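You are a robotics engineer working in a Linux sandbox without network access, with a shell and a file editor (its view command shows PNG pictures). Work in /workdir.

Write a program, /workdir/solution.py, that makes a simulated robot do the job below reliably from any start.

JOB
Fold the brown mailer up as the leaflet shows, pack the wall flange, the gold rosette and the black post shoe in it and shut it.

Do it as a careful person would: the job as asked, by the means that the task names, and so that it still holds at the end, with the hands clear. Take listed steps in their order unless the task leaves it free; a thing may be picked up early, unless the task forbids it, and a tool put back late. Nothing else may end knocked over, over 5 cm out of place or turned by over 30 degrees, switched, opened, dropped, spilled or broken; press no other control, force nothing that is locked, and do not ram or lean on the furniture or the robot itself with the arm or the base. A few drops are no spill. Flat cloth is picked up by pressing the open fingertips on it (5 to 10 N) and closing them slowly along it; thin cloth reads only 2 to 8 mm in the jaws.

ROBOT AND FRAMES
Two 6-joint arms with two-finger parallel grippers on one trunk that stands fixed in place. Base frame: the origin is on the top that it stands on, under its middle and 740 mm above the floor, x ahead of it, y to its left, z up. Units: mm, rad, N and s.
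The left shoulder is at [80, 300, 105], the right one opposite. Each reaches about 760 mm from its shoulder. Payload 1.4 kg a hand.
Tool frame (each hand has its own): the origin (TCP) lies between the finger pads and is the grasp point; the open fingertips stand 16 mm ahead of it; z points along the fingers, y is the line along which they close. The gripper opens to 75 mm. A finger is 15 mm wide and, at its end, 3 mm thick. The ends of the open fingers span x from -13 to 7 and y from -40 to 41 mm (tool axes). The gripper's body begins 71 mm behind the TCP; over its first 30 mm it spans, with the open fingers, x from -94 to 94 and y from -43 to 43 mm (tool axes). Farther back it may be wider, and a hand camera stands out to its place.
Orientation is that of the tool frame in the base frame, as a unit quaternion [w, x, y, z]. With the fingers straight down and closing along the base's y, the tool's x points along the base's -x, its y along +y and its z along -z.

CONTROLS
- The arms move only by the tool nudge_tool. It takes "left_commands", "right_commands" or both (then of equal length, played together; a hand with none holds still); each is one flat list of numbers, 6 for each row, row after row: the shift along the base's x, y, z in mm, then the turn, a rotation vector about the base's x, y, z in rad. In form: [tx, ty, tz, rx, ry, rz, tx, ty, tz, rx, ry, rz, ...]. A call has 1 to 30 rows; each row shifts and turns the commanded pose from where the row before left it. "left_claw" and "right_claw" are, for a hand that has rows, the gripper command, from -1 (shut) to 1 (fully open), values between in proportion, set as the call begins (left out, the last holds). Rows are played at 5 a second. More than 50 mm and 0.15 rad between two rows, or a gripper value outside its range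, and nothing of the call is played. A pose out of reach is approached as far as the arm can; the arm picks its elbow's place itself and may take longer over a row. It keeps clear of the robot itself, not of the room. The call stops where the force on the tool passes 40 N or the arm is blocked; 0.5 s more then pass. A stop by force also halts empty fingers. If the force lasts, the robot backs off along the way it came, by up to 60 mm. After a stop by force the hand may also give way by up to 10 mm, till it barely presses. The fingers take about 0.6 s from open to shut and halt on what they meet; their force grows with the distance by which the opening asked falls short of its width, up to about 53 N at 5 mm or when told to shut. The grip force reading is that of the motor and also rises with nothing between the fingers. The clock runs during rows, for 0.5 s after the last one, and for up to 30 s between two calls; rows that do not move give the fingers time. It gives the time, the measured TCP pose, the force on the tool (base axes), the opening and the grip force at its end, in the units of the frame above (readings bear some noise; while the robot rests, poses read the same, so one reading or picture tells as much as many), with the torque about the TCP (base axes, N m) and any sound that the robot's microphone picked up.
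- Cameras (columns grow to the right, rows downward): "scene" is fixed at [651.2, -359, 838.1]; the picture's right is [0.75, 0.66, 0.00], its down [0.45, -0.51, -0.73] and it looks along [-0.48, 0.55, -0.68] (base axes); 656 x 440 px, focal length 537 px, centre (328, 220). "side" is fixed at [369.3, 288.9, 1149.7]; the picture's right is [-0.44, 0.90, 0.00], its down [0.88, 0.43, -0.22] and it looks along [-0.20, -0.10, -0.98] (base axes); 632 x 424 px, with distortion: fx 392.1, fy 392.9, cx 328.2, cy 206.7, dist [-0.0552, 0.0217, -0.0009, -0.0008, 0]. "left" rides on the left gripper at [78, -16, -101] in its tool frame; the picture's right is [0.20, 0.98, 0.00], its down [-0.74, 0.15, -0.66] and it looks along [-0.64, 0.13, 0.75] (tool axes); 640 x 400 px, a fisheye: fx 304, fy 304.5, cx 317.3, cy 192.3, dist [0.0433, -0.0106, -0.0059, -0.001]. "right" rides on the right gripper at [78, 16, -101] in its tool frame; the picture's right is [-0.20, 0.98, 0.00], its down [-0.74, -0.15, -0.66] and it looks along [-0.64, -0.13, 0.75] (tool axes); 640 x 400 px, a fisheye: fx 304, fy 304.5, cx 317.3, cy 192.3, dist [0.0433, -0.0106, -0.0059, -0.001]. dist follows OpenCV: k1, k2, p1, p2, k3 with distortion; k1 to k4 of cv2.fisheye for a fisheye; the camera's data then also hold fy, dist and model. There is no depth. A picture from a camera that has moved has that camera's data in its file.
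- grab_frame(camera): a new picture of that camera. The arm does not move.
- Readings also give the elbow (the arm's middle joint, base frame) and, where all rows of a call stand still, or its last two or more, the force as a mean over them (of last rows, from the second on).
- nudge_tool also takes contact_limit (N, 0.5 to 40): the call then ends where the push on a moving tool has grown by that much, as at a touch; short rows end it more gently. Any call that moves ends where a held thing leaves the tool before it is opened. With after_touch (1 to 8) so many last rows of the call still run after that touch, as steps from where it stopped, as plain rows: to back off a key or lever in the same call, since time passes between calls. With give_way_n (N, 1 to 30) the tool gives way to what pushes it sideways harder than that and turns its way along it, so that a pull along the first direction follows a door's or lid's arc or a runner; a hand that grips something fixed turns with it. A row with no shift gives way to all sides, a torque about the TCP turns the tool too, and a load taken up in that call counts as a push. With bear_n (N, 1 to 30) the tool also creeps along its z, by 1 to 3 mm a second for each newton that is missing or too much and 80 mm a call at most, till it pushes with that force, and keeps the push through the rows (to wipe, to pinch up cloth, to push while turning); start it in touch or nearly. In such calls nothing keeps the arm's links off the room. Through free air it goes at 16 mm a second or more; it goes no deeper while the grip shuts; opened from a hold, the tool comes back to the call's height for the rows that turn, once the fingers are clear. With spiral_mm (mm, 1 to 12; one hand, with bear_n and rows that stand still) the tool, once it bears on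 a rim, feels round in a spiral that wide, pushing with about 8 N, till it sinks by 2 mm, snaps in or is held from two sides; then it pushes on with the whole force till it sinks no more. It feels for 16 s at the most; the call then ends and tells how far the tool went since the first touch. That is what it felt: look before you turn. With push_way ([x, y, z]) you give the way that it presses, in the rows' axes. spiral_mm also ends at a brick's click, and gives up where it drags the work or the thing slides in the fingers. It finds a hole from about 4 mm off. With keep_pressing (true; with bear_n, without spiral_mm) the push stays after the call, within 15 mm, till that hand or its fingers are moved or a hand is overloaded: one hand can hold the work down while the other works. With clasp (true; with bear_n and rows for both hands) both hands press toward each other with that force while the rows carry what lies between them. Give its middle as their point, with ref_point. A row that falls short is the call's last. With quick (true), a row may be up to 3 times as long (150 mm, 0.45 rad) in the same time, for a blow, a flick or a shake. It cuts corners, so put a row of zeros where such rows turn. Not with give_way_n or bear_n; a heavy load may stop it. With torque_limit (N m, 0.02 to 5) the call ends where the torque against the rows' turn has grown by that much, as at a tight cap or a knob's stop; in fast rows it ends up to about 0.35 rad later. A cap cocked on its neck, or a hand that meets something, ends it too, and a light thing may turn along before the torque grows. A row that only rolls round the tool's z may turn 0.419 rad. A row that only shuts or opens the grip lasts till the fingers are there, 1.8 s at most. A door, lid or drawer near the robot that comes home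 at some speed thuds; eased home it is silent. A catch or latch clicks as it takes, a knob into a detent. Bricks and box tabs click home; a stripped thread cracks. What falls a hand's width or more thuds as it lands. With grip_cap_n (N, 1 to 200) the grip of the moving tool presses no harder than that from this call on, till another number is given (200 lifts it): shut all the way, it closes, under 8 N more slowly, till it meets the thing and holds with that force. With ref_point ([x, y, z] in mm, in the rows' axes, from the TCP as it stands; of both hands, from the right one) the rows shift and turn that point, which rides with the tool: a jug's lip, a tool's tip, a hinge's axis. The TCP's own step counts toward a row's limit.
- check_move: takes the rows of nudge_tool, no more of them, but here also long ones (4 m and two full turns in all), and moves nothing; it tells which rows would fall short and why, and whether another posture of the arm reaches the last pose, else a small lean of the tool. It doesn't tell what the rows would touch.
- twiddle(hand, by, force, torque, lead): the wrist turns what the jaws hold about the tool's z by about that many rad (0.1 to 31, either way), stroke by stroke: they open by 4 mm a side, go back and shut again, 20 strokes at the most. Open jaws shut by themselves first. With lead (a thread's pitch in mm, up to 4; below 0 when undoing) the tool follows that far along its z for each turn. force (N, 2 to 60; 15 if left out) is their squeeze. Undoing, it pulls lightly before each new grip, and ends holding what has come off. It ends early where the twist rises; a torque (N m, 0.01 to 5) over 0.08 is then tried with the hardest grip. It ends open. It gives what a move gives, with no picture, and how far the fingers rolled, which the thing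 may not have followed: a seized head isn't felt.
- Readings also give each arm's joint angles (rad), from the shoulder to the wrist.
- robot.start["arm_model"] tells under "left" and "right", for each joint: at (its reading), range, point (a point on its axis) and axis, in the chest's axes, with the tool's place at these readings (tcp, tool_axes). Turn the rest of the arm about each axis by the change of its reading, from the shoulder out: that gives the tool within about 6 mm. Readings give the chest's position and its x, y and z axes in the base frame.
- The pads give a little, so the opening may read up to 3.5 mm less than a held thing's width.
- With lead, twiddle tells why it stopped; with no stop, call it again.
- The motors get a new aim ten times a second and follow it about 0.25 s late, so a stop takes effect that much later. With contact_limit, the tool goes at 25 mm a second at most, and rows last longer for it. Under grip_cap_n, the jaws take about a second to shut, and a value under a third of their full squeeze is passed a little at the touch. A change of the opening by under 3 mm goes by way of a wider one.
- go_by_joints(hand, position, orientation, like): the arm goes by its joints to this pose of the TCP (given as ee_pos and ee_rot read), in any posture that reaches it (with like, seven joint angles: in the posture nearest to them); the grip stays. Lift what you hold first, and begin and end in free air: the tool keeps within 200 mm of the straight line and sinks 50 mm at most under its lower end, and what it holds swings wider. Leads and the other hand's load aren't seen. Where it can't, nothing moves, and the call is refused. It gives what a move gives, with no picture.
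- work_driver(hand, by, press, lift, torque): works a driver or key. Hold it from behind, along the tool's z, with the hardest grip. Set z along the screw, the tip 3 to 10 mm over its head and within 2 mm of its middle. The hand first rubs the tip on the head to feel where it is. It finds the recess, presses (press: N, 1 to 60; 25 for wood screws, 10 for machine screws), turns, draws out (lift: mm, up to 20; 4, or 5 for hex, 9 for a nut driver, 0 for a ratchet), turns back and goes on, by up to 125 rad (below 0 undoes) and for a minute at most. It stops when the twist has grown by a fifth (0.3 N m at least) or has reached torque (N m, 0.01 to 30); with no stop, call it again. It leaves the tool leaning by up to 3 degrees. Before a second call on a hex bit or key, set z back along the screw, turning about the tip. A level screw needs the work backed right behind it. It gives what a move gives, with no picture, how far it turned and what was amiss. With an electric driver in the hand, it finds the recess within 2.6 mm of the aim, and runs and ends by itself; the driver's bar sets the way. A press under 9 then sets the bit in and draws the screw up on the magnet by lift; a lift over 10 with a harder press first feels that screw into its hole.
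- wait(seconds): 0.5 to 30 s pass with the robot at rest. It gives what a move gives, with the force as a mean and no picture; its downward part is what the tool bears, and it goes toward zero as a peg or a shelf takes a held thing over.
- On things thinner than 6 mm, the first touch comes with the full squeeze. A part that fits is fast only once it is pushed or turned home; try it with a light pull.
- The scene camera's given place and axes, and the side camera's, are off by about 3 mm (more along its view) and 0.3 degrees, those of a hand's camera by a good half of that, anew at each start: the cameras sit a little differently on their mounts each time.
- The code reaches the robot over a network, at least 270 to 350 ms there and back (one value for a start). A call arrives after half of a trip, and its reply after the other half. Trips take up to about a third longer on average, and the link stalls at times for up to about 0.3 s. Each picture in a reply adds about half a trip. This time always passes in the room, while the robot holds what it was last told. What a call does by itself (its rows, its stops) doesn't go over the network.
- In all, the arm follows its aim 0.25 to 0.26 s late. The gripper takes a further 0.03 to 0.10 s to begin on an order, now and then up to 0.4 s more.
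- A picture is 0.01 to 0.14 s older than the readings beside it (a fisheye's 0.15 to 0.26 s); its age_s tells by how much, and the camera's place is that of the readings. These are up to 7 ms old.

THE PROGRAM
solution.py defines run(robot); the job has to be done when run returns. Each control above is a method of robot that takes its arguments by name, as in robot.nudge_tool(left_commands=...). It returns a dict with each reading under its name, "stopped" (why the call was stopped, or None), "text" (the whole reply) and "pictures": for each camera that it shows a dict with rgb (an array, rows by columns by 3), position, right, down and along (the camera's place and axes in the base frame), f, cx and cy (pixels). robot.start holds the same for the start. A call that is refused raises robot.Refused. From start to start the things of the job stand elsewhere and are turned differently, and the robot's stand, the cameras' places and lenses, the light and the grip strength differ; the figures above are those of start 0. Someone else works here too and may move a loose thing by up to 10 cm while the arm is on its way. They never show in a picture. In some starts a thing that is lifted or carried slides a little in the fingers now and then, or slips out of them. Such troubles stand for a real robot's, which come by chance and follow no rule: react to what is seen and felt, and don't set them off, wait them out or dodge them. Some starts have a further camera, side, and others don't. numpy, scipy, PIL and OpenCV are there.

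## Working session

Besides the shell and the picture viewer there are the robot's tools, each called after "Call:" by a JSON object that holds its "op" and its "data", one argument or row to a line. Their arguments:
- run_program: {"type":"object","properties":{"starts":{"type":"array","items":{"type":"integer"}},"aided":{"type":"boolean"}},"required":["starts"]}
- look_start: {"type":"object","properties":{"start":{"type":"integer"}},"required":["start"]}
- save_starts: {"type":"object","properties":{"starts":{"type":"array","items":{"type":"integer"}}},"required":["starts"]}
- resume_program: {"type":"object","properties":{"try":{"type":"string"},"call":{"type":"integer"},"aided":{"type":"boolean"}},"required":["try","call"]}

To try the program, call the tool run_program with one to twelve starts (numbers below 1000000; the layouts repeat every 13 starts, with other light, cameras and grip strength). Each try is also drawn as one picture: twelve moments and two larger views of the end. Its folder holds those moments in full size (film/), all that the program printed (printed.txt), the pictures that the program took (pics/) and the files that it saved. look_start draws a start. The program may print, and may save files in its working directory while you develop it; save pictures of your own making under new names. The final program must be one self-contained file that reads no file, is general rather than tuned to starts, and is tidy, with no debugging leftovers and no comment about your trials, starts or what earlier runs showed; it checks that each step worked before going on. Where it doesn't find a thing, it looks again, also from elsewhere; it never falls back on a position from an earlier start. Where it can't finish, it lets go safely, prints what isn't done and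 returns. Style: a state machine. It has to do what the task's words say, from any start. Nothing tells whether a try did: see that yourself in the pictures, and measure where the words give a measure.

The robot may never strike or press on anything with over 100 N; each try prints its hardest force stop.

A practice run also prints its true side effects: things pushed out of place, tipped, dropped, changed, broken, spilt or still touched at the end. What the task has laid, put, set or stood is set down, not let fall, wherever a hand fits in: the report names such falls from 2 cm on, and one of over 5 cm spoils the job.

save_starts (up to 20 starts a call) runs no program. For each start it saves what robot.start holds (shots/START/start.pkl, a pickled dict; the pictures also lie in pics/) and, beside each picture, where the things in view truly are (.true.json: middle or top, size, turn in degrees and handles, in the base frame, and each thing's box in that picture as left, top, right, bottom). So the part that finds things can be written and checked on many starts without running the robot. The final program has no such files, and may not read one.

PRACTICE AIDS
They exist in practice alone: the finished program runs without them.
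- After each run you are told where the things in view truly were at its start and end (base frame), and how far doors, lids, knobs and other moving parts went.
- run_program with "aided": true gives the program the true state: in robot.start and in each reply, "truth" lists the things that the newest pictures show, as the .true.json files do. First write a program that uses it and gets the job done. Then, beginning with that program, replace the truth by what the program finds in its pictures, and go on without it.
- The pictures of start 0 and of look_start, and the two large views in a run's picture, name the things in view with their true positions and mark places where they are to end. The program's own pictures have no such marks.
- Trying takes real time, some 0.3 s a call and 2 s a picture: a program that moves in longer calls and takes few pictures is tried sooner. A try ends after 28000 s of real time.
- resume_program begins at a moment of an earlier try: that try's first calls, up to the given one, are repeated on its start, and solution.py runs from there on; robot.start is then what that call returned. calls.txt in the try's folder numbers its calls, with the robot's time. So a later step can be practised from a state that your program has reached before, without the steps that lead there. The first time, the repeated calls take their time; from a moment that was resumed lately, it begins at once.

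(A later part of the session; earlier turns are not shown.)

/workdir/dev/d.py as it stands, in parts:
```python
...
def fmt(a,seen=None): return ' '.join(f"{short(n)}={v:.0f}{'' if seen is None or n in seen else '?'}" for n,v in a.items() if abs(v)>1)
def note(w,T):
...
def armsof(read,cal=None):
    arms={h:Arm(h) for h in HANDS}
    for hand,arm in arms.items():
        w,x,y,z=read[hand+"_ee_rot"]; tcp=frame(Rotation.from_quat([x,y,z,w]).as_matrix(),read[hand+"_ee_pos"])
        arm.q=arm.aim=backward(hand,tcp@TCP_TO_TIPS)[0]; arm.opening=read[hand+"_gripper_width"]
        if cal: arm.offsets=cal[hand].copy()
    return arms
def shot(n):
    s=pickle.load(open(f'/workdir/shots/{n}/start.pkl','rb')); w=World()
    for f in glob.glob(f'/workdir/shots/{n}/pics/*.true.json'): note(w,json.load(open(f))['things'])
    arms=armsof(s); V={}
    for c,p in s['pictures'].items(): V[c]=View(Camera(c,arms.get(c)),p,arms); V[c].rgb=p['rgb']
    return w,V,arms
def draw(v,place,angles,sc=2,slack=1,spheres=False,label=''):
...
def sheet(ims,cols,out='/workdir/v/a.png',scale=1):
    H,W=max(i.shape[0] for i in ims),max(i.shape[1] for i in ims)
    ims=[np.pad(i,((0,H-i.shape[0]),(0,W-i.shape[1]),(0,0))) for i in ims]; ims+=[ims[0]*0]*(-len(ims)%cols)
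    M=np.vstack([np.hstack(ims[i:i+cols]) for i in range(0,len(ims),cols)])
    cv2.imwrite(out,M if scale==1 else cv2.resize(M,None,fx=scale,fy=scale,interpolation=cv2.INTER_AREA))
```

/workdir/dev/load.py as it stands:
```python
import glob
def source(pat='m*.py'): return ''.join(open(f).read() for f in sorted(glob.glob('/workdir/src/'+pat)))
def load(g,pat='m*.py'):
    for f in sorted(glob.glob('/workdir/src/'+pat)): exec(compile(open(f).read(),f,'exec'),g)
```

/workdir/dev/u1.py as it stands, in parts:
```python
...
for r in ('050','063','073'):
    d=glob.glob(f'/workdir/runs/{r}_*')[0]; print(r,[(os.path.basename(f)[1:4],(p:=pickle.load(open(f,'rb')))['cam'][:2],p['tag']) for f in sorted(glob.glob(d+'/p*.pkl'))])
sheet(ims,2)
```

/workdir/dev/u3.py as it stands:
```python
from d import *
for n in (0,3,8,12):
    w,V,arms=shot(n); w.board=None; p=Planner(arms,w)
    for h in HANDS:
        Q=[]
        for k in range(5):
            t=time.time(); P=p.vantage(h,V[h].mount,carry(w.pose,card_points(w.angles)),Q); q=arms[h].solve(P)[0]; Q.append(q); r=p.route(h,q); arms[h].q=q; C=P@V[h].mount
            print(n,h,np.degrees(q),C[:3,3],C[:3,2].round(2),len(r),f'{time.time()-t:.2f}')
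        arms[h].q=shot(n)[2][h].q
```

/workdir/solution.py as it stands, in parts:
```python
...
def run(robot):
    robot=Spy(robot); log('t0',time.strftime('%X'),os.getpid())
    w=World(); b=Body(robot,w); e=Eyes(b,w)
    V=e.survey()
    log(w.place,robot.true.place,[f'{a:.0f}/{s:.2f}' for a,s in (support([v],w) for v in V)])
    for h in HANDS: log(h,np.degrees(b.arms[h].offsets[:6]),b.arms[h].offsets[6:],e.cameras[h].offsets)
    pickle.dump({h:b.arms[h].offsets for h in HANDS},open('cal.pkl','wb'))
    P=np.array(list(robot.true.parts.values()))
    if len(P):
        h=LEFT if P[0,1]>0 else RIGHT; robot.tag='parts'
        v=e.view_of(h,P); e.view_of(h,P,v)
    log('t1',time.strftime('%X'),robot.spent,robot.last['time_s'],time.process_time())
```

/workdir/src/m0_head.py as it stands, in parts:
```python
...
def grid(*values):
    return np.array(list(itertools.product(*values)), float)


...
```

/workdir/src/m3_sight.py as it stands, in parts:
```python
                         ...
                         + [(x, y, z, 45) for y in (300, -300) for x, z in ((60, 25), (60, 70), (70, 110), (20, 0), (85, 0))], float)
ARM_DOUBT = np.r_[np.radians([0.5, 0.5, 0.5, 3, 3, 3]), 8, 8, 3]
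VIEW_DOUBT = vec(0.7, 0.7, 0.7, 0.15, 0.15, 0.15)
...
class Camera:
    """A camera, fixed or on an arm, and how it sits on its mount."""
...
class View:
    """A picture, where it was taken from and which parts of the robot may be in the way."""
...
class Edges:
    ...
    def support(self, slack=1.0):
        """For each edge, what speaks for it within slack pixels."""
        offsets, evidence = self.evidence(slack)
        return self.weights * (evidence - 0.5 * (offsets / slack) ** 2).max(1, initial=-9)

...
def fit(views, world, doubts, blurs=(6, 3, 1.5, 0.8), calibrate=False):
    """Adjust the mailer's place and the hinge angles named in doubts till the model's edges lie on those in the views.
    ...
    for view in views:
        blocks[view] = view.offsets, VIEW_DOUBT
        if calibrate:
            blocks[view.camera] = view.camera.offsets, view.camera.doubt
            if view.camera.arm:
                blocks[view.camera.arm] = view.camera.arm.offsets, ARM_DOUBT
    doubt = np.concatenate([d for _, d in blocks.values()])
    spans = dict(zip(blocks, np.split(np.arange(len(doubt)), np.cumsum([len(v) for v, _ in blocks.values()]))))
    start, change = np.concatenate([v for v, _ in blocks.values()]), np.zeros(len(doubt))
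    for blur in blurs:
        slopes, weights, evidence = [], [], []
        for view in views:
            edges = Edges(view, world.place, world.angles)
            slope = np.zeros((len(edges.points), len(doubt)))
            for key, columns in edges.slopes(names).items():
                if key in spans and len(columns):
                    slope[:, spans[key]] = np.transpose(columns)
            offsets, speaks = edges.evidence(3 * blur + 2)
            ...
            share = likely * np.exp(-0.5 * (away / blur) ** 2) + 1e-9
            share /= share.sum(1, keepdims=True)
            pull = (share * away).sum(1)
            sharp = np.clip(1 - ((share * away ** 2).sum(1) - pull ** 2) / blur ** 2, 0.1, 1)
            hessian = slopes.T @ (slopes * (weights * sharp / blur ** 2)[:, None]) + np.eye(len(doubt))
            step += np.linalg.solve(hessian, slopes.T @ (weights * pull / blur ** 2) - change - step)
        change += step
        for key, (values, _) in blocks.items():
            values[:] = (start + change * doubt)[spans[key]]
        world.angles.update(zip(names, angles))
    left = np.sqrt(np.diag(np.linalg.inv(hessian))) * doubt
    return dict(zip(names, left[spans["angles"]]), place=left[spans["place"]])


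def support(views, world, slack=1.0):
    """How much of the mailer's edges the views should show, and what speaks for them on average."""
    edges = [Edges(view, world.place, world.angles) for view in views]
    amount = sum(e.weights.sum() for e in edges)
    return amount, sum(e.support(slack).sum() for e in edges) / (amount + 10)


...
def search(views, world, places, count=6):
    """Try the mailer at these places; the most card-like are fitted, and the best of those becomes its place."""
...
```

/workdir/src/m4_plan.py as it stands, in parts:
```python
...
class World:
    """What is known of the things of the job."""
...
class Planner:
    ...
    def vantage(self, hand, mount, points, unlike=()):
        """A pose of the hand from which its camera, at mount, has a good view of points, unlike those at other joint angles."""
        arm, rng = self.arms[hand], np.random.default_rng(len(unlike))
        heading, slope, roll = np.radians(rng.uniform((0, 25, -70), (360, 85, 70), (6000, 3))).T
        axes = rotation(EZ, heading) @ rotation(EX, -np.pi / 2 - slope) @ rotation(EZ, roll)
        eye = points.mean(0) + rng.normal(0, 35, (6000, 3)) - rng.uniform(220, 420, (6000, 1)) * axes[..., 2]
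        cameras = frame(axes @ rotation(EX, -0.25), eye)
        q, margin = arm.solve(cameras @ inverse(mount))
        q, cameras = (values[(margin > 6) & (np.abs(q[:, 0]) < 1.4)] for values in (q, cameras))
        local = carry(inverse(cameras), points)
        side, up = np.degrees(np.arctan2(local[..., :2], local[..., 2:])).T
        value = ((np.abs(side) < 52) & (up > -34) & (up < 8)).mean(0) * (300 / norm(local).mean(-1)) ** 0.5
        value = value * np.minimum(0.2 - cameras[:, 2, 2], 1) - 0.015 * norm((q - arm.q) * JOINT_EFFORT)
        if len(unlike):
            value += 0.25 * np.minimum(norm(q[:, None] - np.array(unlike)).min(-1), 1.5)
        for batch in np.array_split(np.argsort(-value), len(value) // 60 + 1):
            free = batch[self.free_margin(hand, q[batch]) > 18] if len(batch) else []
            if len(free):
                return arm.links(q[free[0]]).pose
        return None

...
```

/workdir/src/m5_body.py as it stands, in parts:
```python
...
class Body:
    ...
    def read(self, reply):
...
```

```bash
cd /workdir; python3 - <<'E'
s=open('src/m4_plan.py').read()
s=s.replace("q, cameras = q[margin > 6], cameras[margin > 6]","q, cameras = (values[(margin > 6) & (np.abs(q[:, 0]) < 1.4)] for values in (q, cameras))")
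s=s.replace("value * (0.4 - cameras[:, 2, 2]) ** 0.5 - 0.015","value * np.minimum(0.2 - cameras[:, 2, 2], 1) - 0.015")
open('src/m4_plan.py','w').write(s)
E
cd dev; python3 u3.py | head -20
```

```text
0 left [ 18.  -18.9 134.3  78.6  45.2  75.5] [170.3 124.3 271.9] [-0.2  0.  -1. ] 1 0.15
0 left [ 32.6   4.3 122.2  81.4  56.7  13. ] [123.9 173.5 230.2] [ 0.  -0.2 -1. ] 1 0.19
0 left [ 50.5 -36.7 114.7  79.   63.2 101.1] [ 56.9  93.7 366.1] [ 0.2  0.  -1. ] 1 0.17
0 left [ 12.9   1.2 131.4  80.9  46.2  40.6] [177.4 158.5 242.2] [-0.2 -0.1 -1. ] 1 0.17
0 left [ 37.9  -4.5 119.   78.4  57.1  45.6] [112.8 108.9 261.9] [ 0.1 -0.  -1. ] 1 0.16
0 right [  8.8 -20.7 143.5  72.7  20.7  63.3] [ 171.6 -179.   289.4] [-0.1  0.5 -0.9] 1 0.18
0 right [37.5 36.6 89.  77.5 20.6 49.4] [278.1  -9.6 243.6] [-0.3  0.4 -0.9] 1 0.11
0 right [ 55.3  -3.7 134.8  26.4  30.9 109.7] [128.9  -2.3 257.8] [-0.3  0.2 -0.9] 1 0.17
0 right [ 17.3 -62.4 158.3  39.5  23.8 108.1] [  98.5 -178.2  297.1] [ 0.2  0.5 -0.8] 1 0.15
0 right [ 55.2   5.9  81.6  71.9  52.8 108.3] [161.7  69.9 396.3] [ 0.  0. -1.] 1 0.17
3 left [ 13.5  -0.2 125.4  81.6  56.5  48.7] [187.6 144.9 240.7] [-0.1  0.1 -1. ] 1 0.06
3 left [ 21.5 -30.8 135.2  70.2  59.6  97.5] [173.2 110.  259. ] [-0.1  0.2 -1. ] 1 0.06
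3 left [ -3.9  -4.5 133.4  78.   60.4   5.7] [131.7 248.5 208.7] [ 0.2 -0.2 -1. ] 1 0.07
3 left [ 40.4   7.2 124.9  79.6  77.2  19.1] [104.2 173.6 195.7] [ 0.1  0.1 -1. ] 1 0.06
3 left [ 55.1   1.5 125.2  81.3 106.2 -50.7] [214.1 252.3 210.3] [-0.1 -0.1 -1. ] 3 2.13
3 right [ 23.9 -16.  141.2  30.6  21.9 105.4] [ 224.1 -115.1  289.4] [-0.1  0.5 -0.9] 1 0.14
3 right [ 29.5  20.9 103.9  69.2  21.6  52.8] [265.6 -68.3 273.4] [-0.2  0.5 -0.9] 1 0.16
3 right [ 68.7  11.6  73.4  70.7  61.9 109.6] [ 87.1 118.3 388.9] [ 0.1 -0.  -1. ] 1 0.11
3 right [ 32.7  21.  102.5  50.3  20.2 103.6] [339.8  -0.7 276.3] [-0.4  0.3 -0.8] 1 0.16
3 right [ 59.3 -21.7 114.5  54.4  54.4  95.4] [ 59.4 -36.7 362.1] [ 0.2  0.3 -0.9] 1 0.14
```

Call:
{"op": "run_program", "data": {
  "starts": [0,3,8,12],
  "aided": true
}}

```text
start 0: the program ran to its end; ended at 67 s after 40 calls; force stops 0; side effects: none; picture: runs/075_start0/film.png
truly, at the start (base frame, mm): brown mailer middle [130.0, 130.0, 2.0], turned 99.0 degrees; wall flange middle [129.0, 461.0, 24.0], turned 5.0 degrees; brown mailer inside top [126.0, 130.0, 3.0], turned 99.0 degrees; gold rosette middle [122.0, 546.0, 24.0], turned 5.0 degrees; black post shoe middle [115.0, 631.0, 23.0], turned 5.0 degrees; brown mailer right front ear middle [200.0, 264.0, 2.0], turned to -0.0 degrees (shut 90.0, open 0.0); brown mailer front wall middle [221.0, 145.0, 2.0], turned to 0.0 degrees (shut 90.0, open 0.0); brown mailer right outer wall middle [108.0, 262.0, 2.0], turned to -0.0 degrees (shut 90.0, open 0.0); brown mailer right wall top middle [102.0, 301.0, 2.0], turned to 0.0 degrees (shut 90.0, open 0.0); brown mailer right inner wall middle [96.0, 339.0, 2.0], turned to 0.0 degrees (shut 90.0,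 open 0.0); brown mailer left front ear middle [239.0, 27.0, 2.0], turned to -0.0 degrees (shut 90.0, open 0.0); brown mailer left inner wall middle [165.0, -78.0, 2.0], turned to 0.0 degrees (shut 90.0, open 0.0); brown mailer left wall top middle [159.0, -40.0, 2.0], turned to 0.0 degrees (shut 90.0, open 0.0); order board middle [122.0, 546.0, 8.0], turned 5.0 degrees; brown mailer right back ear middle [21.0, 234.0, 2.0], turned to 0.0 degrees (shut 90.0, open 0.0); brown mailer left outer wall middle [152.0, -2.0, 2.0], turned to -0.0 degrees (shut 90.0, open 0.0)
truly, at the end (base frame, mm): brown mailer middle [130.0, 130.0, 2.0], turned 99.0 degrees; wall flange middle [129.0, 461.0, 24.0], turned 5.0 degrees; brown mailer inside top [126.0, 130.0, 3.0], turned 99.0 degrees; gold rosette middle [122.0, 546.0, 24.0], turned 5.0 degrees; black post shoe middle [115.0, 631.0, 23.0], turned 5.0 degrees; order board middle [122.0, 546.0, 8.0], turned 5.0 degrees; brown mailer right inner wall middle [96.0, 339.0, 2.0], turned to 0.0 degrees (shut 90.0, open 0.0); brown mailer right wall top middle [102.0, 301.0, 2.0], turned to 0.0 degrees (shut 90.0, open 0.0); brown mailer right front ear middle [200.0, 264.0, 2.0], turned to -0.0 degrees (shut 90.0, open 0.0); brown mailer right outer wall middle [108.0, 262.0, 2.0], turned to -0.0 degrees (shut 90.0, open 0.0); brown mailer right back ear middle [21.0, 234.0, 2.0], turned to 0.0 degrees (shut 90.0, open 0.0); brown mailer front wall middle [221.0, 145.0, 2.0], turned to 0.0 degrees (shut 90.0, open 0.0); brown mailer right lid wing middle [-68.0, 212.0, 2.0], turned to 0.0 degrees (shut 90.0, open 0.0); brown mailer left inner wall middle [165.0, -78.0, 2.0], turned to 0.0 degrees (shut 90.0, open 0.0); brown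 mailer back wall middle [39.0, 115.0, 2.0], turned to -0.0 degrees (shut 90.0, open 0.0)
truly, parts that move: brown mailer right front ear turns from 90 (shut) to 0 (open) degrees: -0 at the start, -0 to -0 on the way, -0 at the end; brown mailer front wall turns from 90 (shut) to 0 (open) degrees: 0 at the start, 0 to 0 on the way, 0 at the end; brown mailer right outer wall turns from 90 (shut) to 0 (open) degrees: -0 at the start, -0 to -0 on the way, -0 at the end; brown mailer right wall top turns from 90 (shut) to 0 (open) degrees: 0 at the start, 0 to 0 on the way, 0 at the end; brown mailer right inner wall turns from 90 (shut) to 0 (open) degrees: 0 at the start, 0 to 0 on the way, 0 at the end; brown mailer left front ear turns from 90 (shut) to 0 (open) degrees: -0 at the start, -0 to -0 on the way, -0 at the end; brown mailer left inner wall turns from 90 (shut) to 0 (open) degrees: 0 at the start, 0 to 0 on the way, 0 at the end; brown mailer left wall top turns from 90 (shut) to 0 (open) degrees: 0 at the start, 0 to 0 on the way, 0 at the end

start 3: the program ran to its end; ended at 71 s after 42 calls; force stops 0; side effects: none; picture: runs/075_start3/film.png
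truly, at the start (base frame, mm): brown mailer middle [183.0, 190.0, 2.0], turned 95.0 degrees; wall flange middle [3.0, 491.0, 24.0], turned -4.0 degrees; brown mailer inside top [179.0, 190.0, 3.0], turned 95.0 degrees; gold rosette middle [9.0, 576.0, 24.0], turned -4.0 degrees; black post shoe middle [15.0, 661.0, 23.0], turned -4.0 degrees; brown mailer right front ear middle [263.0, 317.0, 2.0], turned to -0.0 degrees (shut 90.0, open 0.0); brown mailer front wall middle [274.0, 198.0, 2.0], turned to 0.0 degrees (shut 90.0, open 0.0); brown mailer right outer wall middle [172.0, 324.0, 2.0], turned to -0.0 degrees (shut 90.0, open 0.0); brown mailer right wall top middle [169.0, 362.0, 2.0], turned to 0.0 degrees (shut 90.0, open 0.0); brown mailer left front ear middle [283.0, 78.0, 2.0], turned to -0.0 degrees (shut 90.0, open 0.0); brown mailer right inner wall middle [166.0, 400.0, 2.0], turned to 0.0 degrees (shut 90.0, open 0.0); brown mailer left outer wall middle [194.0, 56.0, 2.0], turned to -0.0 degrees (shut 90.0, open 0.0); brown mailer right back ear middle [83.0, 302.0, 2.0], turned to 0.0 degrees (shut 90.0, open 0.0); brown mailer back wall middle [91.0, 182.0, 2.0], turned to -0.0 degrees (shut 90.0, open 0.0); brown mailer left inner wall middle [200.0, -20.0, 2.0], turned to 0.0 degrees (shut 90.0, open 0.0); brown mailer left wall top middle [197.0, 18.0, 2.0], turned to 0.0 degrees (shut 90.0, open 0.0)
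truly, at the end (base frame, mm): brown mailer middle [183.0, 190.0, 2.0], turned 95.0 degrees; wall flange middle [3.0, 491.0, 24.0], turned -4.0 degrees; brown mailer inside top [179.0, 190.0, 3.0], turned 95.0 degrees; gold rosette middle [9.0, 576.0, 24.0], turned -4.0 degrees; black post shoe middle [15.0, 661.0, 23.0], turned -4.0 degrees; order board middle [9.0, 576.0, 8.0], turned -4.0 degrees; brown mailer right inner wall middle [166.0, 400.0, 2.0], turned to 0.0 degrees (shut 90.0, open 0.0); brown mailer right wall top middle [169.0, 362.0, 2.0], turned to 0.0 degrees (shut 90.0, open 0.0); brown mailer right back ear middle [83.0, 302.0, 2.0], turned to 0.0 degrees (shut 90.0, open 0.0); brown mailer right lid wing middle [-8.0, 288.0, 2.0], turned to 0.0 degrees (shut 90.0, open 0.0); brown mailer right outer wall middle [172.0, 324.0, 2.0], turned to -0.0 degrees (shut 90.0, open 0.0); brown mailer right front ear middle [263.0, 317.0, 2.0], turned to -0.0 degrees (shut 90.0, open 0.0); brown mailer lid middle [1.0, 175.0, 2.0], turned to -0.0 degrees (shut 90.0, open 0.0); brown mailer back wall middle [91.0, 182.0, 2.0], turned to -0.0 degrees (shut 90.0, open 0.0); brown mailer tuck flap middle [-85.0, 168.0, 2.0], turned to -0.0 degrees (shut 90.0, open 0.0)
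truly, parts that move: brown mailer right front ear turns from 90 (shut) to 0 (open) degrees: -0 at the start, -0 to -0 on the way, -0 at the end; brown mailer front wall turns from 90 (shut) to 0 (open) degrees: 0 at the start, 0 to 0 on the way, 0 at the end; brown mailer right outer wall turns from 90 (shut) to 0 (open) degrees: -0 at the start, -0 to -0 on the way, -0 at the end; brown mailer right wall top turns from 90 (shut) to 0 (open) degrees: 0 at the start, 0 to 0 on the way, 0 at the end; brown mailer left front ear turns from 90 (shut) to 0 (open) degrees: -0 at the start, -0 to -0 on the way, -0 at the end; brown mailer right inner wall turns from 90 (shut) to 0 (open) degrees: 0 at the start, 0 to 0 on the way, 0 at the end; brown mailer left outer wall turns from 90 (shut) to 0 (open) degrees: -0 at the start, -0 to -0 on the way, -0 at the end; brown mailer right back ear turns from 90 (shut) to 0 (open) degrees: 0 at the start, 0 to 0 on the way, 0 at the end

start 8: the program ran to its end; ended at 75 s after 47 calls; force stops 0; side effects: none; picture: runs/075_start8/film.png
truly, at the start (base frame, mm): brown mailer middle [136.0, 109.0, 2.0], turned -100.0 degrees; wall flange middle [252.0, -291.0, 24.0], turned -10.0 degrees; brown mailer inside top [140.0, 108.0, 3.0], turned -100.0 degrees; gold rosette middle [266.0, -207.0, 24.0], turned -10.0 degrees; black post shoe middle [281.0, -124.0, 23.0], turned -10.0 degrees; brown mailer left lid wing middle [334.0, 190.0, 2.0], turned to 0.0 degrees (shut 90.0, open 0.0); order board middle [266.0, -207.0, 8.0], turned -10.0 degrees; brown mailer left back ear middle [245.0, 212.0, 2.0], turned to 0.0 degrees (shut 90.0, open 0.0); leaflet middle [538.0, 112.0, 133.0], turned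 -87.0 degrees; brown mailer left inner wall middle [171.0, 317.0, 2.0], turned to 0.0 degrees (shut 90.0, open 0.0); brown mailer tuck flap middle [401.0, 64.0, 2.0], turned to -0.0 degrees (shut 90.0, open 0.0); brown mailer lid middle [316.0, 79.0, 2.0], turned to -0.0 degrees (shut 90.0, open 0.0); brown mailer left wall top middle [165.0, 279.0, 2.0], turned to 0.0 degrees (shut 90.0, open 0.0); brown mailer left outer wall middle [158.0, 241.0, 2.0], turned to -0.0 degrees (shut 90.0, open 0.0); brown mailer back wall middle [227.0, 94.0, 2.0], turned to -0.0 degrees (shut 90.0, open 0.0); brown mailer right lid wing middle [297.0, -33.0, 2.0], turned to 0.0 degrees (shut 90.0, open 0.0)
truly, at the end (base frame, mm): brown mailer middle [136.0, 109.0, 2.0], turned -100.0 degrees; wall flange middle [252.0, -291.0, 24.0], turned -10.0 degrees; brown mailer inside top [140.0, 108.0, 3.0], turned -100.0 degrees; gold rosette middle [266.0, -207.0, 24.0], turned -10.0 degrees; black post shoe middle [281.0, -124.0, 23.0], turned -10.0 degrees; order board middle [266.0, -207.0, 8.0], turned -10.0 degrees; brown mailer right lid wing middle [297.0, -33.0, 2.0], turned to 0.0 degrees (shut 90.0, open 0.0); brown mailer left inner wall middle [171.0, 317.0, 2.0], turned to 0.0 degrees (shut 90.0, open 0.0); brown mailer right back ear middle [205.0, -25.0, 2.0], turned to 0.0 degrees (shut 90.0, open 0.0); brown mailer right inner wall middle [101.0, -99.0, 2.0], turned to 0.0 degrees (shut 90.0, open 0.0); brown mailer left wall top middle [165.0, 279.0, 2.0], turned to 0.0 degrees (shut 90.0, open 0.0); brown mailer right wall top middle [107.0, -62.0, 2.0], turned to 0.0 degrees (shut 90.0, open 0.0); brown mailer left back ear middle [245.0, 212.0, 2.0], turned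 to 0.0 degrees (shut 90.0, open 0.0); brown mailer left outer wall middle [158.0, 241.0, 2.0], turned to -0.0 degrees (shut 90.0, open 0.0); brown mailer right outer wall middle [114.0, -23.0, 2.0], turned to -0.0 degrees (shut 90.0, open 0.0); brown mailer left lid wing middle [334.0, 190.0, 2.0], turned to 0.0 degrees (shut 90.0, open 0.0)
truly, parts that move: brown mailer left lid wing turns from 90 (shut) to 0 (open) degrees: 0 at the start, 0 to 0 on the way, 0 at the end; brown mailer left back ear turns from 90 (shut) to 0 (open) degrees: 0 at the start, 0 to 0 on the way, 0 at the end; brown mailer left inner wall turns from 90 (shut) to 0 (open) degrees: 0 at the start, 0 to 0 on the way, 0 at the end; brown mailer tuck flap turns from 90 (shut) to 0 (open) degrees: -0 at the start, -0 to -0 on the way, -0 at the end; brown mailer lid turns from 90 (shut) to 0 (open) degrees: -0 at the start, -0 to -0 on the way, -0 at the end; brown mailer left wall top turns from 90 (shut) to 0 (open) degrees: 0 at the start, 0 to 0 on the way, 0 at the end; brown mailer left outer wall turns from 90 (shut) to 0 (open) degrees: -0 at the start, -0 to -0 on the way, -0 at the end; brown mailer back wall turns from 90 (shut) to 0 (open) degrees: -0 at the start, -0 to -0 on the way, -0 at the end

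start 12: the program ran to its end; ended at 80 s after 44 calls; force stops 0; side effects: none; picture: runs/075_start12/film.png
truly, at the start (base frame, mm): brown mailer middle [132.0, -75.0, 2.0], turned -97.0 degrees; wall flange middle [171.0, -455.0, 24.0], turned -122.0 degrees; brown mailer inside top [136.0, -76.0, 3.0], turned -97.0 degrees; gold rosette middle [243.0, -500.0, 24.0], turned -122.0 degrees; black post shoe middle [315.0, -545.0, 23.0], turned -122.0 degrees; order board middle [243.0, -500.0, 8.0], turned -122.0 degrees; brown mailer left lid wing middle [326.0, 16.0, 2.0], turned to 0.0 degrees (shut 90.0, open 0.0); brown mailer left inner wall middle [157.0, 134.0, 2.0], turned to 0.0 degrees (shut 90.0, open 0.0); brown mailer left back ear middle [236.0, 33.0, 2.0], turned to 0.0 degrees (shut 90.0, open 0.0); brown mailer left wall top middle [152.0, 96.0, 2.0], turned to 0.0 degrees (shut 90.0, open 0.0); brown mailer left outer wall middle [148.0, 58.0, 2.0], turned to -0.0 degrees (shut 90.0, open 0.0); brown mailer right inner wall middle [108.0, -285.0, 2.0], turned to 0.0 degrees (shut 90.0, open 0.0); brown mailer right wall top middle [112.0, -247.0, 2.0], turned to 0.0 degrees (shut 90.0, open 0.0); brown mailer lid middle [314.0, -97.0, 2.0], turned to -0.0 degrees (shut 90.0, open 0.0); brown mailer tuck flap middle [400.0, -107.0, 2.0], turned to -0.0 degrees (shut 90.0, open 0.0); leaflet middle [540.0, -106.0, 133.0], turned -89.0 degrees
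truly, at the end (base frame, mm): brown mailer middle [132.0, -75.0, 2.0], turned -97.0 degrees; wall flange middle [171.0, -455.0, 24.0], turned -122.0 degrees; brown mailer inside top [136.0, -76.0, 3.0], turned -97.0 degrees; gold rosette middle [243.0, -500.0, 24.0], turned -122.0 degrees; black post shoe middle [315.0, -545.0, 23.0], turned -122.0 degrees; order board middle [243.0, -500.0, 8.0], turned -122.0 degrees; brown mailer right inner wall middle [108.0, -285.0, 2.0], turned to 0.0 degrees (shut 90.0, open 0.0); brown mailer right wall top middle [112.0, -247.0, 2.0], turned to 0.0 degrees (shut 90.0, open 0.0); brown mailer right back ear middle [208.0, -205.0, 2.0], turned to 0.0 degrees (shut 90.0, open 0.0); brown mailer right outer wall middle [117.0, -209.0, 2.0], turned to -0.0 degrees (shut 90.0, open 0.0); brown mailer right lid wing middle [300.0, -209.0, 2.0], turned to 0.0 degrees (shut 90.0, open 0.0); brown mailer left inner wall middle [157.0, 134.0, 2.0], turned to 0.0 degrees (shut 90.0, open 0.0); brown mailer right front ear middle [28.0, -184.0, 2.0], turned to -0.0 degrees (shut 90.0, open 0.0); brown mailer left wall top middle [152.0, 96.0, 2.0], turned to 0.0 degrees (shut 90.0, open 0.0); brown mailer left back ear middle [236.0, 33.0, 2.0], turned to 0.0 degrees (shut 90.0, open 0.0); brown mailer left outer wall middle [148.0, 58.0, 2.0], turned to -0.0 degrees (shut 90.0, open 0.0)
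truly, parts that move: brown mailer left lid wing turns from 90 (shut) to 0 (open) degrees: 0 at the start, 0 to 0 on the way, 0 at the end; brown mailer left inner wall turns from 90 (shut) to 0 (open) degrees: 0 at the start, 0 to 0 on the way, 0 at the end; brown mailer left back ear turns from 90 (shut) to 0 (open) degrees: 0 at the start, 0 to 0 on the way, 0 at the end; brown mailer left wall top turns from 90 (shut) to 0 (open) degrees: 0 at the start, 0 to 0 on the way, 0 at the end; brown mailer left outer wall turns from 90 (shut) to 0 (open) degrees: -0 at the start, -0 to -0 on the way, -0 at the end; brown mailer right inner wall turns from 90 (shut) to 0 (open) degrees: 0 at the start, 0 to 0 on the way, 0 at the end; brown mailer right wall top turns from 90 (shut) to 0 (open) degrees: 0 at the start, 0 to 0 on the way, 0 at the end; brown mailer lid turns from 90 (shut) to 0 (open) degrees: -0 at the start, -0 to -0 on the way, -0 at the end
```

```bash
cd /workdir; for d in $(ls -d runs/* | tail -4); do echo $d; cat $d/log.txt; done
```

```text
runs/075_start0
t0 19:19:50 7012
[128.9 127.6  99.4] [130. 130.  99.] ['235/0.80', '224/0.76', '115/0.58', '82/0.53', '111/0.61', '89/0.58', '101/0.59', '156/0.66', '126/0.68', '95/0.72', '135/0.65', '80/0.61']
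left [-0.2 -0.5 -0.3 -2.2 -0.2 -1.1] [-11.3  -3.2  -1.3] [ 0.1 -0.9  0.9 -0.3 -0.  -0. ]
right [-0.   0.  -0.3  0.9  0.7 -4. ] [ 3.7  2.3 -2.1] [ 0.4 -0.5 -0.2  0.   0.   0. ]
t1 19:20:54 {'grab_frame': array([14. , 20.4]), 'nudge_tool': array([14. , 26.2]), 'wait': array([12. ,  9.8])} 66.1 7.718608466
runs/075_start12
t0 19:19:46 6987
[134.3 -67.7 263.4] [132. -75. -97.] ['217/0.91', '271/0.81', '201/0.83', '158/0.72', '187/0.70', '168/0.81', '171/0.75', '167/0.77', '134/0.73', '108/0.74', '139/0.78', '96/0.62']
left [-0.6 -0.2 -0.4  0.4 -1.5  2.5] [ 1.4  8.  -0.5] [ 0.5  1.4  0.5 -0.1 -0.1 -0.1]
right [ 0.5 -0.5  0.1 -1.2  1.7  3.1] [-1.3  6.6  0.6] [ 0.  -0.6  1.  -0.2  0.   0. ]
t1 19:21:00 {'grab_frame': array([14. , 20.4]), 'nudge_tool': array([18. , 32.8]), 'wait': array([12. , 10.6])} 78.8 9.754276955
runs/075_start3
t0 19:19:49 6995
[183.4 191.   94.8] [183. 190.  95.] ['245/0.76', '222/0.80', '109/0.64', '115/0.71', '64/0.59', '97/0.57', '83/0.62', '173/0.82', '167/0.81', '129/0.74', '150/0.80', '168/0.89']
left [ 0.  -0.8  0.1 -0.2 -0.3  0.7] [ 1.4  2.4 -0.5] [ 0.3 -1.2  1.1  0.1 -0.1 -0.1]
right [-0.9  0.2 -0.1 -0.  -0.8 -0.5] [-2.5  0.5 -0.4] [-0.7 -2.1  2.4 -0.3  0.1  0.1]
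t1 19:20:56 {'grab_frame': array([14. , 17.8]), 'nudge_tool': array([16. , 30.2]), 'wait': array([12., 10.])} 70.7 9.074427936
runs/075_start8
t0 19:19:50 7007
[141.5 106.8 260.4] [ 136.  109. -100.] ['186/0.78', '219/0.88', '139/0.88', '137/0.83', '178/0.87', '129/0.82', '173/0.84', '190/0.78', '167/0.78', '181/0.83', '171/0.89', '167/0.87']
left [-0.1 -0.4 -0.2 -0.8 -0.2  0.8] [ 1.7 -0.9  2. ] [-0.4 -0.6 -0.3  0.1 -0.   0. ]
right [-1.  -1.6  0.7 -8.1 -1.8 -1.8] [-25.3   1.5   1.4] [ 1.2 -0.4  1.8 -0.1  0.1  0.1]
t1 19:21:02 {'grab_frame': array([14. , 19.4]), 'nudge_tool': array([21. , 32.8]), 'wait': array([12. , 10.1])} 74.7 9.354155536
```

```bash
cd /workdir; python3 - <<'E'
s=open('src/m3_sight.py').read()
s=s.replace('''    start, change = np.concatenate([v for v, _ in blocks.values()]), np.zeros(len(doubt))
''','''    usual = np.pad(np.r_[world.place, angles], (0, len(doubt) - 3 - len(names)))
    change = (np.concatenate([v for v, _ in blocks.values()]) - usual) / doubt
''')
s=s.replace("values[:] = (start + change * doubt)[spans[key]]","values[:] = (usual + change * doubt)[spans[key]]")
open('src/m3_sight.py','w').write(s)
E
cat >> dev/d.py <<'E'
def runviews(d,cal=None,sel=None):
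    """views of a run, with shared cameras and arms; each has .n .tag .truth"""
    arms={h:Arm(h) for h in HANDS}; cams={}; V=[]
    if cal:
        for h in HANDS: arms[h].offsets=cal[h].copy()
    for f in sorted(glob.glob(d+'/p[0-9]*.pkl'),key=lambda f:int(os.path.basename(f)[1:-4])):
        n=int(os.path.basename(f)[1:-4])
        if sel and not sel(n): continue
        p=pickle.load(open(f,'rb'))
        for h,a in armsof(p['read']).items(): arms[h].q=a.q; arms[h].opening=a.opening
        c=cams.setdefault(p['cam'],Camera(p['cam'],arms.get(p['cam'])))
        if cal and 'cam'+p['cam'] in cal: c.offsets=cal['cam'+p['cam']].copy()
        v=View(c,p['pic'],arms); v.rgb=p['pic']['rgb']; v.n=n; v.tag=p['tag']; v.truth=p['truth']; V.append(v)
    return V,arms,cams
E
cat > dev/u4.py <<'E'
from d import *
ims=[]
for n in (0,3,8,12):
    d=f'/workdir/runs/075_start{n}'
    V,arms,cams=runviews(d,pickle.load(open(d+'/cal.pkl','rb'))); w=shot(n)[0]; true=w.place.copy()
    w.place+=np.r_[(arms[LEFT].offsets[6:8]+arms[RIGHT].offsets[6:8])*0,0]
    S=[v for v in V if v.tag!='parts']
    search(S[:2],w,w.place[None]+grid([0],[0],[0]),1)
    fit(S,w,{'place':(10,10,2)},(10,6,4,2,1,.8,.8),True)
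    print(n,w.place-true)
    for h in HANDS: print(' ',h,np.degrees(arms[h].offsets[:6]),arms[h].offsets[6:],cams[h].offsets)
    print('  ',np.sqrt(np.mean([v.offsets**2 for v in S[2:]],0)).round(2).tolist(),[round(float(support([v],w)[1]),2) for v in S])
    if n in(0,8): ims+=[draw(v,w.place,w.angles,1) for v in (S[2],S[8],V[-1])]
sheet(ims,3)
E
cd dev; python3 u4.py; python3 -c "
import pickle,numpy as np
for h,x in pickle.load(open('cal12.pkl','rb')).items(): print(h,np.degrees(x[:6]).round(1),x[6:].round(1))"
```

```text
0 [ 0.  -2.3  0.4]
  left [-0.2 -0.4 -0.2 -2.3 -0.3 -1.3] [-9.5 -2.2 -1.3] [ 0.  -0.7  0.8 -0.2 -0.  -0. ]
  right [-0.1  0.  -0.3  0.8  0.7 -4. ] [ 4.2  2.5 -1.7] [ 0.5 -0.4 -0.   0.   0.  -0. ]
   [0.29, 0.06, 0.22, 0.04, 0.08, 0.07] [0.8, 0.74, 0.58, 0.47, 0.6, 0.57, 0.57, 0.66, 0.68, 0.72, 0.63, 0.6]
3 [-0.6  0.5 -0.1]
  left [-0.1 -0.7  0.1 -0.2 -0.4  0.6] [ 0.5  2.  -0.6] [ 0.1 -1.2  0.8  0.1 -0.1 -0.1]
  right [-0.8  0.1 -0.  -0.  -0.8 -0.4] [-2.1  0.7 -0.9] [-0.9 -0.8  2.3 -0.2  0.1  0.1]
   [0.43, 0.2, 0.29, 0.08, 0.13, 0.08] [0.76, 0.8, 0.63, 0.7, 0.57, 0.55, 0.59, 0.8, 0.79, 0.72, 0.79, 0.9]
8 [10.1 -1.9  0.7]
  left [-0.3 -0.3 -0.2 -0.8 -0.2  0.8] [ 5.7 -0.9  2. ] [-0.3 -0.4 -0.3  0.1 -0.  -0. ]
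  right [-0.7 -1.1  0.2 -7.9 -1.7 -1.9] [-19.9   1.9   1.3] [ 0.6  0.3  1.4 -0.   0.2  0.1]
   [0.21, 0.24, 0.31, 0.1, 0.04, 0.08] [0.78, 0.88, 0.87, 0.82, 0.87, 0.81, 0.83, 0.76, 0.79, 0.84, 0.87, 0.85]
12 [2.  4.1 0.3]
  left [-0.5 -0.1 -0.3  0.3 -1.5  2.5] [ 1.7  5.2 -0.2] [ 0.2  1.1  0.4 -0.1 -0.  -0.1]
  right [ 0.2 -0.4  0.1 -1.1  1.7  2.9] [-1.9  4.4  0.4] [-0.1 -0.1  0.7 -0.1  0.   0. ]
   [0.36, 0.2, 0.18, 0.04, 0.07, 0.07] [0.91, 0.81, 0.84, 0.72, 0.7, 0.81, 0.75, 0.77, 0.71, 0.72, 0.78, 0.63]
left [-0.2  0.2 -0.1  0.5 -1.   2.3] [ 2.4  2.5 -0.6]
right [ 0.2 -0.5 -0.2 -1.1  2.2  3.5] [-7.1  0.8 -1.2]
```

View /workdir/v/a.png

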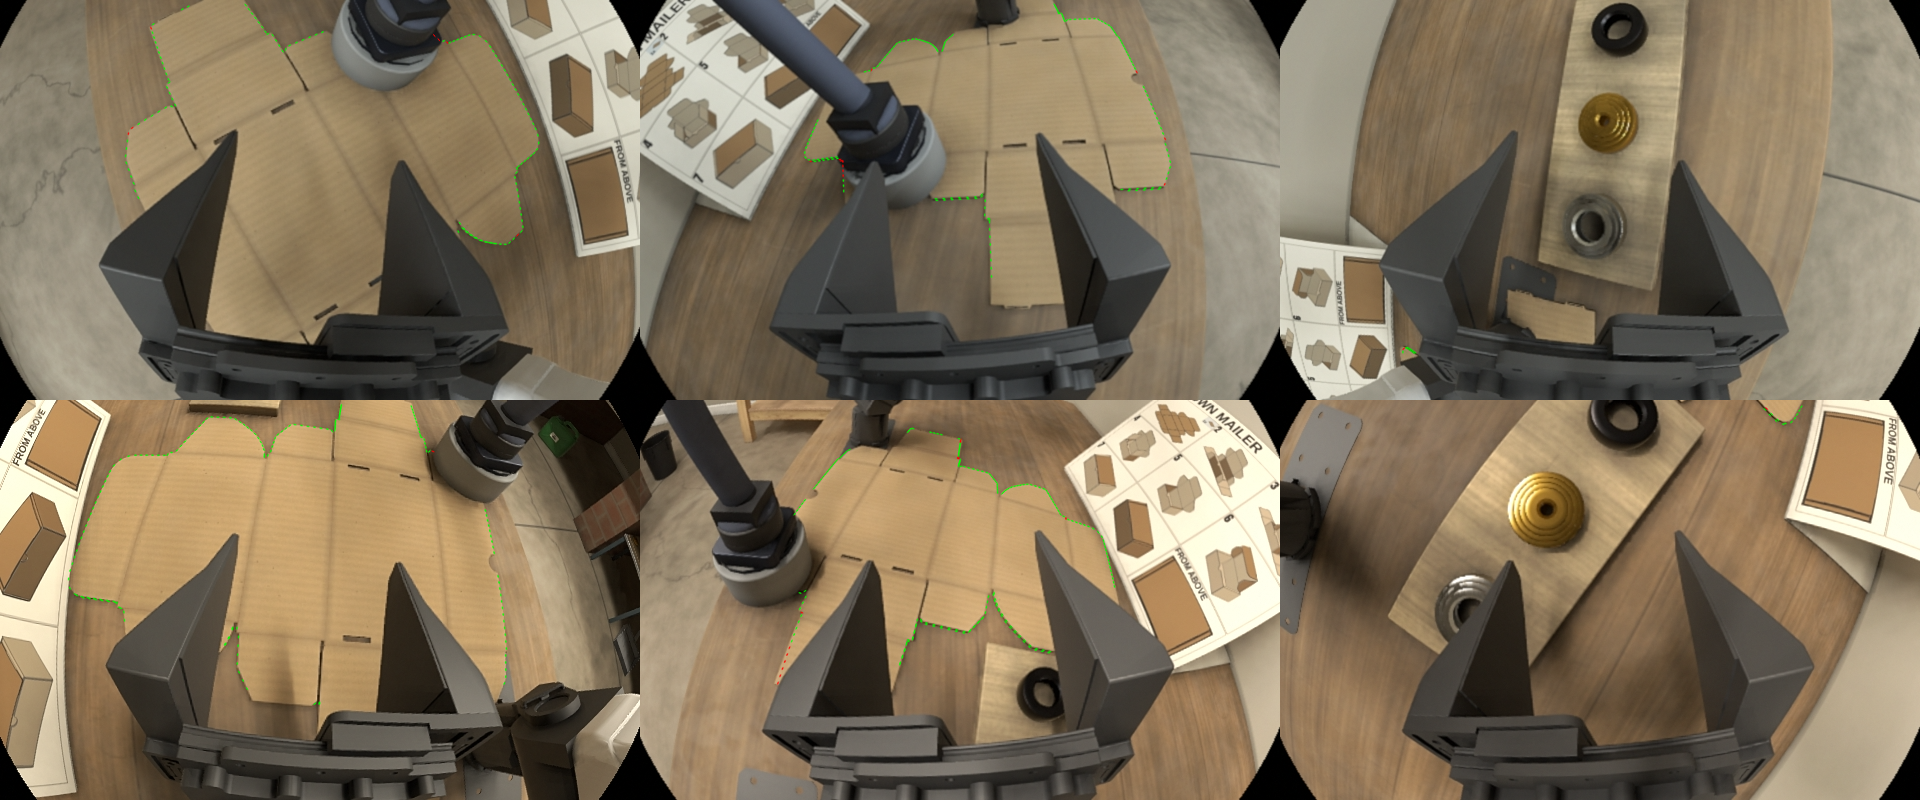

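```bash
cd /workdir; sed -i 's/np.radians(\[0.5, 0.5, 0.5, 3, 3, 3\]), 8, 8, 3\]/np.radians([0.7, 0.7, 0.7, 4, 3, 3]), 15, 12, 4]/' src/m3_sight.py
cat >> dev/d.py <<'E'
def moments(V,w):
    """group views taken with nothing moved in between; yields (views, true world)"""
    G=[]
    for v in V:
        if G and v.n==G[-1][-1].n+1: G[-1].append(v)
        else: G.append([v])
    for g in G:
        seen=set()
        for v in g: seen|=note(w,v.truth)
        yield g,replace(w,place=w.place.copy(),angles=dict(w.angles),parts=dict(w.parts)),seen
E
cat > dev/u5.py <<'E'
from d import *
d='/workdir/runs/075_start12'
V,arms,cams=runviews(d,pickle.load(open(d+'/cal.pkl','rb'))); w=shot(12)[0]; true=w.place.copy()
S=[v for v in V if v.tag!='parts']
fit(S,w,{'place':(10,10,2)},(10,6,4,2,1,.8,.8),True); print(w.place-true)
cal={h:arms[h].offsets for h in HANDS}
for h in HANDS: cal[h][6:8]-=(w.place-true)[:2]
cal.update({'cam'+h:cams[h].offsets for h in HANDS}); pickle.dump(cal,open('cal12n.pkl','wb'))
ims=[]; w=World()
for r in sys.argv[1:]:
    V,arms,cams=runviews(glob.glob(f'/workdir/runs/{r}_*')[0],cal)
    if r>'063': w.angles.update({(p,s):90 for p in ('outer','top','inner','front ear','back ear') for s in (1,-1)},front=87,back=84)
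    for g,t,seen in moments(V,w):
        for v in g:
            if v.camera.arm:
                e=replace(t,place=t.place.copy(),angles=dict(t.angles)); D={n:2 for n in HINGES}; D['place']=(5,5,2)
                left=fit([v],e,D,(4,2,1,.8)); a,s=support([v],e)
                print(r,v.n,v.camera.name[0],v.tag,'' if 'base' in seen else 'OLD',e.place-t.place,left['place'],f'{a:.0f}/{s:.2f}',fmt({n:e.angles[n]-t.angles[n] for n in HINGES if abs(e.angles[n]-t.angles[n])>2.5}))
                if a>60 and v.tag!='c': ims.append(draw(v,e.place,e.angles,1,label=f'{r} {v.n}'))
sheet(ims[::max(1,len(ims)//9)][:9],3)
E
cd dev; python3 u5.py 045 050 063 065 073
```

```text
[1.5 4.4 0.3]
045 5 r c  [ 1.7 -1.   0.4] [1.  1.  0.2] 134/0.51 
045 13 r moved  [-0.7 -1.1  0.4] [1.  1.1 0.2] 115/0.67 Lw=-3
045 17 l c  [ 1.9 -5.9  0.1] [1.  1.1 0.3] 129/0.54 
045 25 l moved  [ 1.5 -5.9 -0.4] [1.  1.  0.2] 137/0.69 
045 29 r c  [0.6 0.1 0. ] [1.  1.2 0.4] 99/0.64 
045 39 r f  [-0.5 -0.  -0.8] [1.  1.2 0.4] 91/0.52 
045 43 r c  [ 0.1 -1.1  0.1] [1.1 1.1 0.3] 106/0.68 
045 53 r f  [ 1.2 -1.7 -0.4] [1.  1.1 0.3] 123/0.34 back=-3
045 58 l c  [-3.5 -8.8  0.3] [1.3 1.6 0.4] 152/0.39 Ro=3
045 68 l f  [-1.  -7.1  0.3] [1.2 1.3 0.3] 150/0.72 RBe=3 Ro=3
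045 73 r c  [-0.7 -1.5  0.5] [1.1 1.1 0.2] 213/0.67 
045 83 r f  [-0.6  0.4  0.5] [1.1 1.  0.2] 221/0.80 
045 89 l c  [ 0.5 -6.4  0.5] [1.  1.  0.2] 141/0.71 
045 97 l moved  [ 1.2 -4.3  0.1] [1.  1.  0.2] 150/0.55 RBe=3
045 100 l c  [ 1.  -3.8  0. ] [1.  1.1 0.2] 142/0.58 RBe=3
045 108 l moved  [ 1.6 -3.8  0.3] [1.  1.1 0.2] 141/0.54 RBe=3
045 112 r c  [-0.1 -0.   0.3] [1.  1.  0.2] 148/0.73 
045 122 r f  [ 0.9 -1.9  0.4] [1.  1.  0.2] 162/0.65 
045 128 l c  [ 2.  -4.7  0.4] [1.  0.9 0.2] 170/0.60 
045 138 l f  [ 0.6 -4.6 -0.4] [0.9 1.  0.2] 159/0.62 
045 142 l c  [ 0.8 -2.  -0.7] [1.  1.  0.2] 169/0.75 
045 146 l f  [ 1.  -1.7 -0.6] [1.  1.1 0.2] 189/0.75 
045 151 r c  [-0.7 -0.6 -0.1] [1.  1.  0.2] 175/0.71 RBe=3
045 157 r p  [-0.5 -0.2  0.5] [3.1 4.9 1.2] 7/-0.32 
045 163 r p  [-1.2  0.1  0. ] [2.7 4.9 1.1] 3/0.13 
045 168 r f  [-2.1 -1.7  0.3] [1.  1.  0.2] 168/0.67 
045 172 r c  [ 0.1 -1.5  0.2] [1.  1.  0.2] 171/0.75 RBe=3
045 178 r p  [-1.  -0.7 -0.5] [1.4 1.5 0.5] 49/0.28 
045 184 r p  [-1.3 -2.5  0.1] [1.  1.  0.4] 69/0.82 
045 189 r f  [ 0.6 -0.9 -0.1] [1.  1.  0.2] 214/0.48 
050 3 l a  [0. 0. 0.] [5. 5. 2.] 0/0.00 
050 6 l c  [ -0.  -10.   -0.3] [1.2 1.3 0.3] 148/0.21 Ro=3
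050 14 l moved  [ 0.4 -8.   0.5] [1.  1.3 0.3] 160/0.28 
050 18 r c  [-1.7  0.4 -0.2] [1.1 1.1 0.2] 152/0.47 
050 23 l c  [-1.9 -5.2  0.7] [1.2 1.1 0.3] 204/0.51 RBe=-3
050 34 l f  [-2.7 -5.3  0.8] [1.1 1.  0.2] 209/0.55 RBe=-3
050 38 r c  [-0.2  1.5 -0.7] [1.6 1.2 0.4] 83/0.56 
050 43 l c  [-0.9 -3.4  0.3] [1.  0.9 0.2] 199/0.37 Lo=3
050 56 l f  [ 0.5 -3.7  0.4] [0.9 0.9 0.2] 308/0.59 
050 60 r c  [ 0.2  1.2 -0.5] [1.1 1.  0.3] 126/0.44 
050 70 r f  [-0.5  1.3 -0.4] [1.2 1.4 0.3] 68/0.41 
050 74 l c  [-0.1 -3.6  0.8] [1.  0.9 0.2] 173/0.46 
050 79 r c  [0.1 0.3 0.3] [1.2 1.  0.3] 213/0.48 
050 90 r f  [0.8 1.  0.2] [1.  1.  0.2] 234/0.49 
050 94 l c  [ 1.2 -1.8  0.8] [1.7 1.2 0.4] 87/0.57 Lo=4
050 99 r c  [-1.8  1.3  0.1] [1.  1.  0.2] 206/0.54 
050 112 r f  [-0.5 -0.9  0. ] [0.9 0.9 0.2] 343/0.70 
050 116 l c  [ 0.7 -5.1  1. ] [1.2 1.  0.3] 136/0.44 
050 126 l f  [ 0.5 -3.9  0.2] [1.1 0.9 0.3] 93/0.33 
063 2 l a  [ 0.5 -3.9  0.1] [1.1 0.9 0.3] 93/0.32 
063 4 l c  [ 2.4 -3.8 -0.2] [1.  1.  0.2] 223/0.35 
063 13 r c  [-0.6 -0.8 -0.1] [1.3 1.7 0.3] 155/0.70 
063 39 r f  [-0.8 -2.6 -0.1] [1.4 0.9 0.4] 133/0.65 
063 40 l f  [-0.8 -3.7  0.4] [1.1 0.8 0.3] 161/0.61 Ro=-3
063 46 r c  [-0.5 -2.6  0.2] [1.2 0.9 0.3] 150/0.53 
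063 53 l c  [-3.1  1.4 -0.2] [1.4 1.8 0.3] 145/0.83 
063 72 l f  [ 3.2 -3.7 -0.1] [1.3 0.9 0.4] 153/0.63 Ro=-3
063 73 r f  [-1.6 -2.6 -0.3] [1.2 0.9 0.3] 181/0.80 
065 4 r c  [ 0.3 -1.7  0.1] [2.6 2.3 1.5] 133/0.82 
065 11 r c  [ 1.  -2.2 -0.5] [1.  1.1 0.3] 207/0.44 
065 16 r p  [ 0.5 -1.5 -0.6] [0.8 1.1 0.3] 62/0.67 
065 18 r f  [-0.5 -1.7 -0.3] [1.  1.1 0.3] 197/0.47 
065 22 r c  [0. 0. 0.] [5. 5. 2.] 0/0.00 
065 28 r c  [ 1.7 -2.5 -0.4] [1.  1.2 0.3] 207/0.41 
065 33 r p  [ 1.1 -3.6 -0.2] [0.8 1.  0.4] 70/0.68 
065 35 r f  [ 0.8 -2.  -0.3] [1.  1.2 0.3] 203/0.43 
065 40 r c  [0. 0. 0.] [5. 5. 2.] 0/0.00 
065 46 r c  [ 0.5 -1.2 -0.2] [0.9 1.  0.3] 269/0.48 
065 51 r p  [ 1.4 -1.4 -0.7] [0.8 1.  0.3] 143/0.63 
065 53 r f  [ 1.2 -1.7 -0.5] [0.9 1.1 0.3] 261/0.42 
073 5 r c  [-0.6  0.6  0.8] [3.1 4.7 0.4] 31/0.72 
073 17 r f  [ 1.4  0.2 -0.9] [1.4 1.7 0.4] 155/0.89 
073 21 r c  [ 2.  -0.1 -0.6] [1.6 2.6 0.3] 149/0.85 
073 35 r f  [-0.1 -2.4  0.5] [1.5 1.1 0.4] 211/0.69 
073 41 l c  [-2.3 -1.7  0.3] [1.6 2.5 0.3] 180/1.02 
073 55 l f  [-1.7 -1.8  0.1] [1.5 1.1 0.3] 240/0.92 
073 59 r c  [-0.2  0.1 -0.5] [1.2 1.1 0.5] 131/0.68 
073 62 l c  [-1.5 -0.5 -0.4] [1.2 1.1 0.4] 170/0.80 front=3
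073 71 r f  [-0.1 -1.  -0.3] [1.6 1.4 0.6] 80/0.52 back=3
073 72 l f  [ 1.9 -1.1  0.1] [1.6 1.1 0.4] 120/0.59 back=3
073 76 l w  [ 1.8 -1.1  0.1] [1.6 1.1 0.4] 120/0.57 back=3
073 77 r w  [-0.3 -1.  -0. ] [1.6 1.4 0.7] 79/0.51 back=3
073 81 r c  [ 0.3  0.8 -0.1] [1.1 1.1 0.3] 203/0.73 back=3
073 86 l c  [-0.2 -5.   0.4] [2.1 2.7 0.4] 76/0.41 tuck=-4
073 109 l f  [-0.  -4.3  0.2] [1.1 1.3 0.4] 122/0.80 
073 110 r f  [ 2.5 -0.5 -0.1] [1.1 1.  0.3] 189/0.72 Lo=5
```

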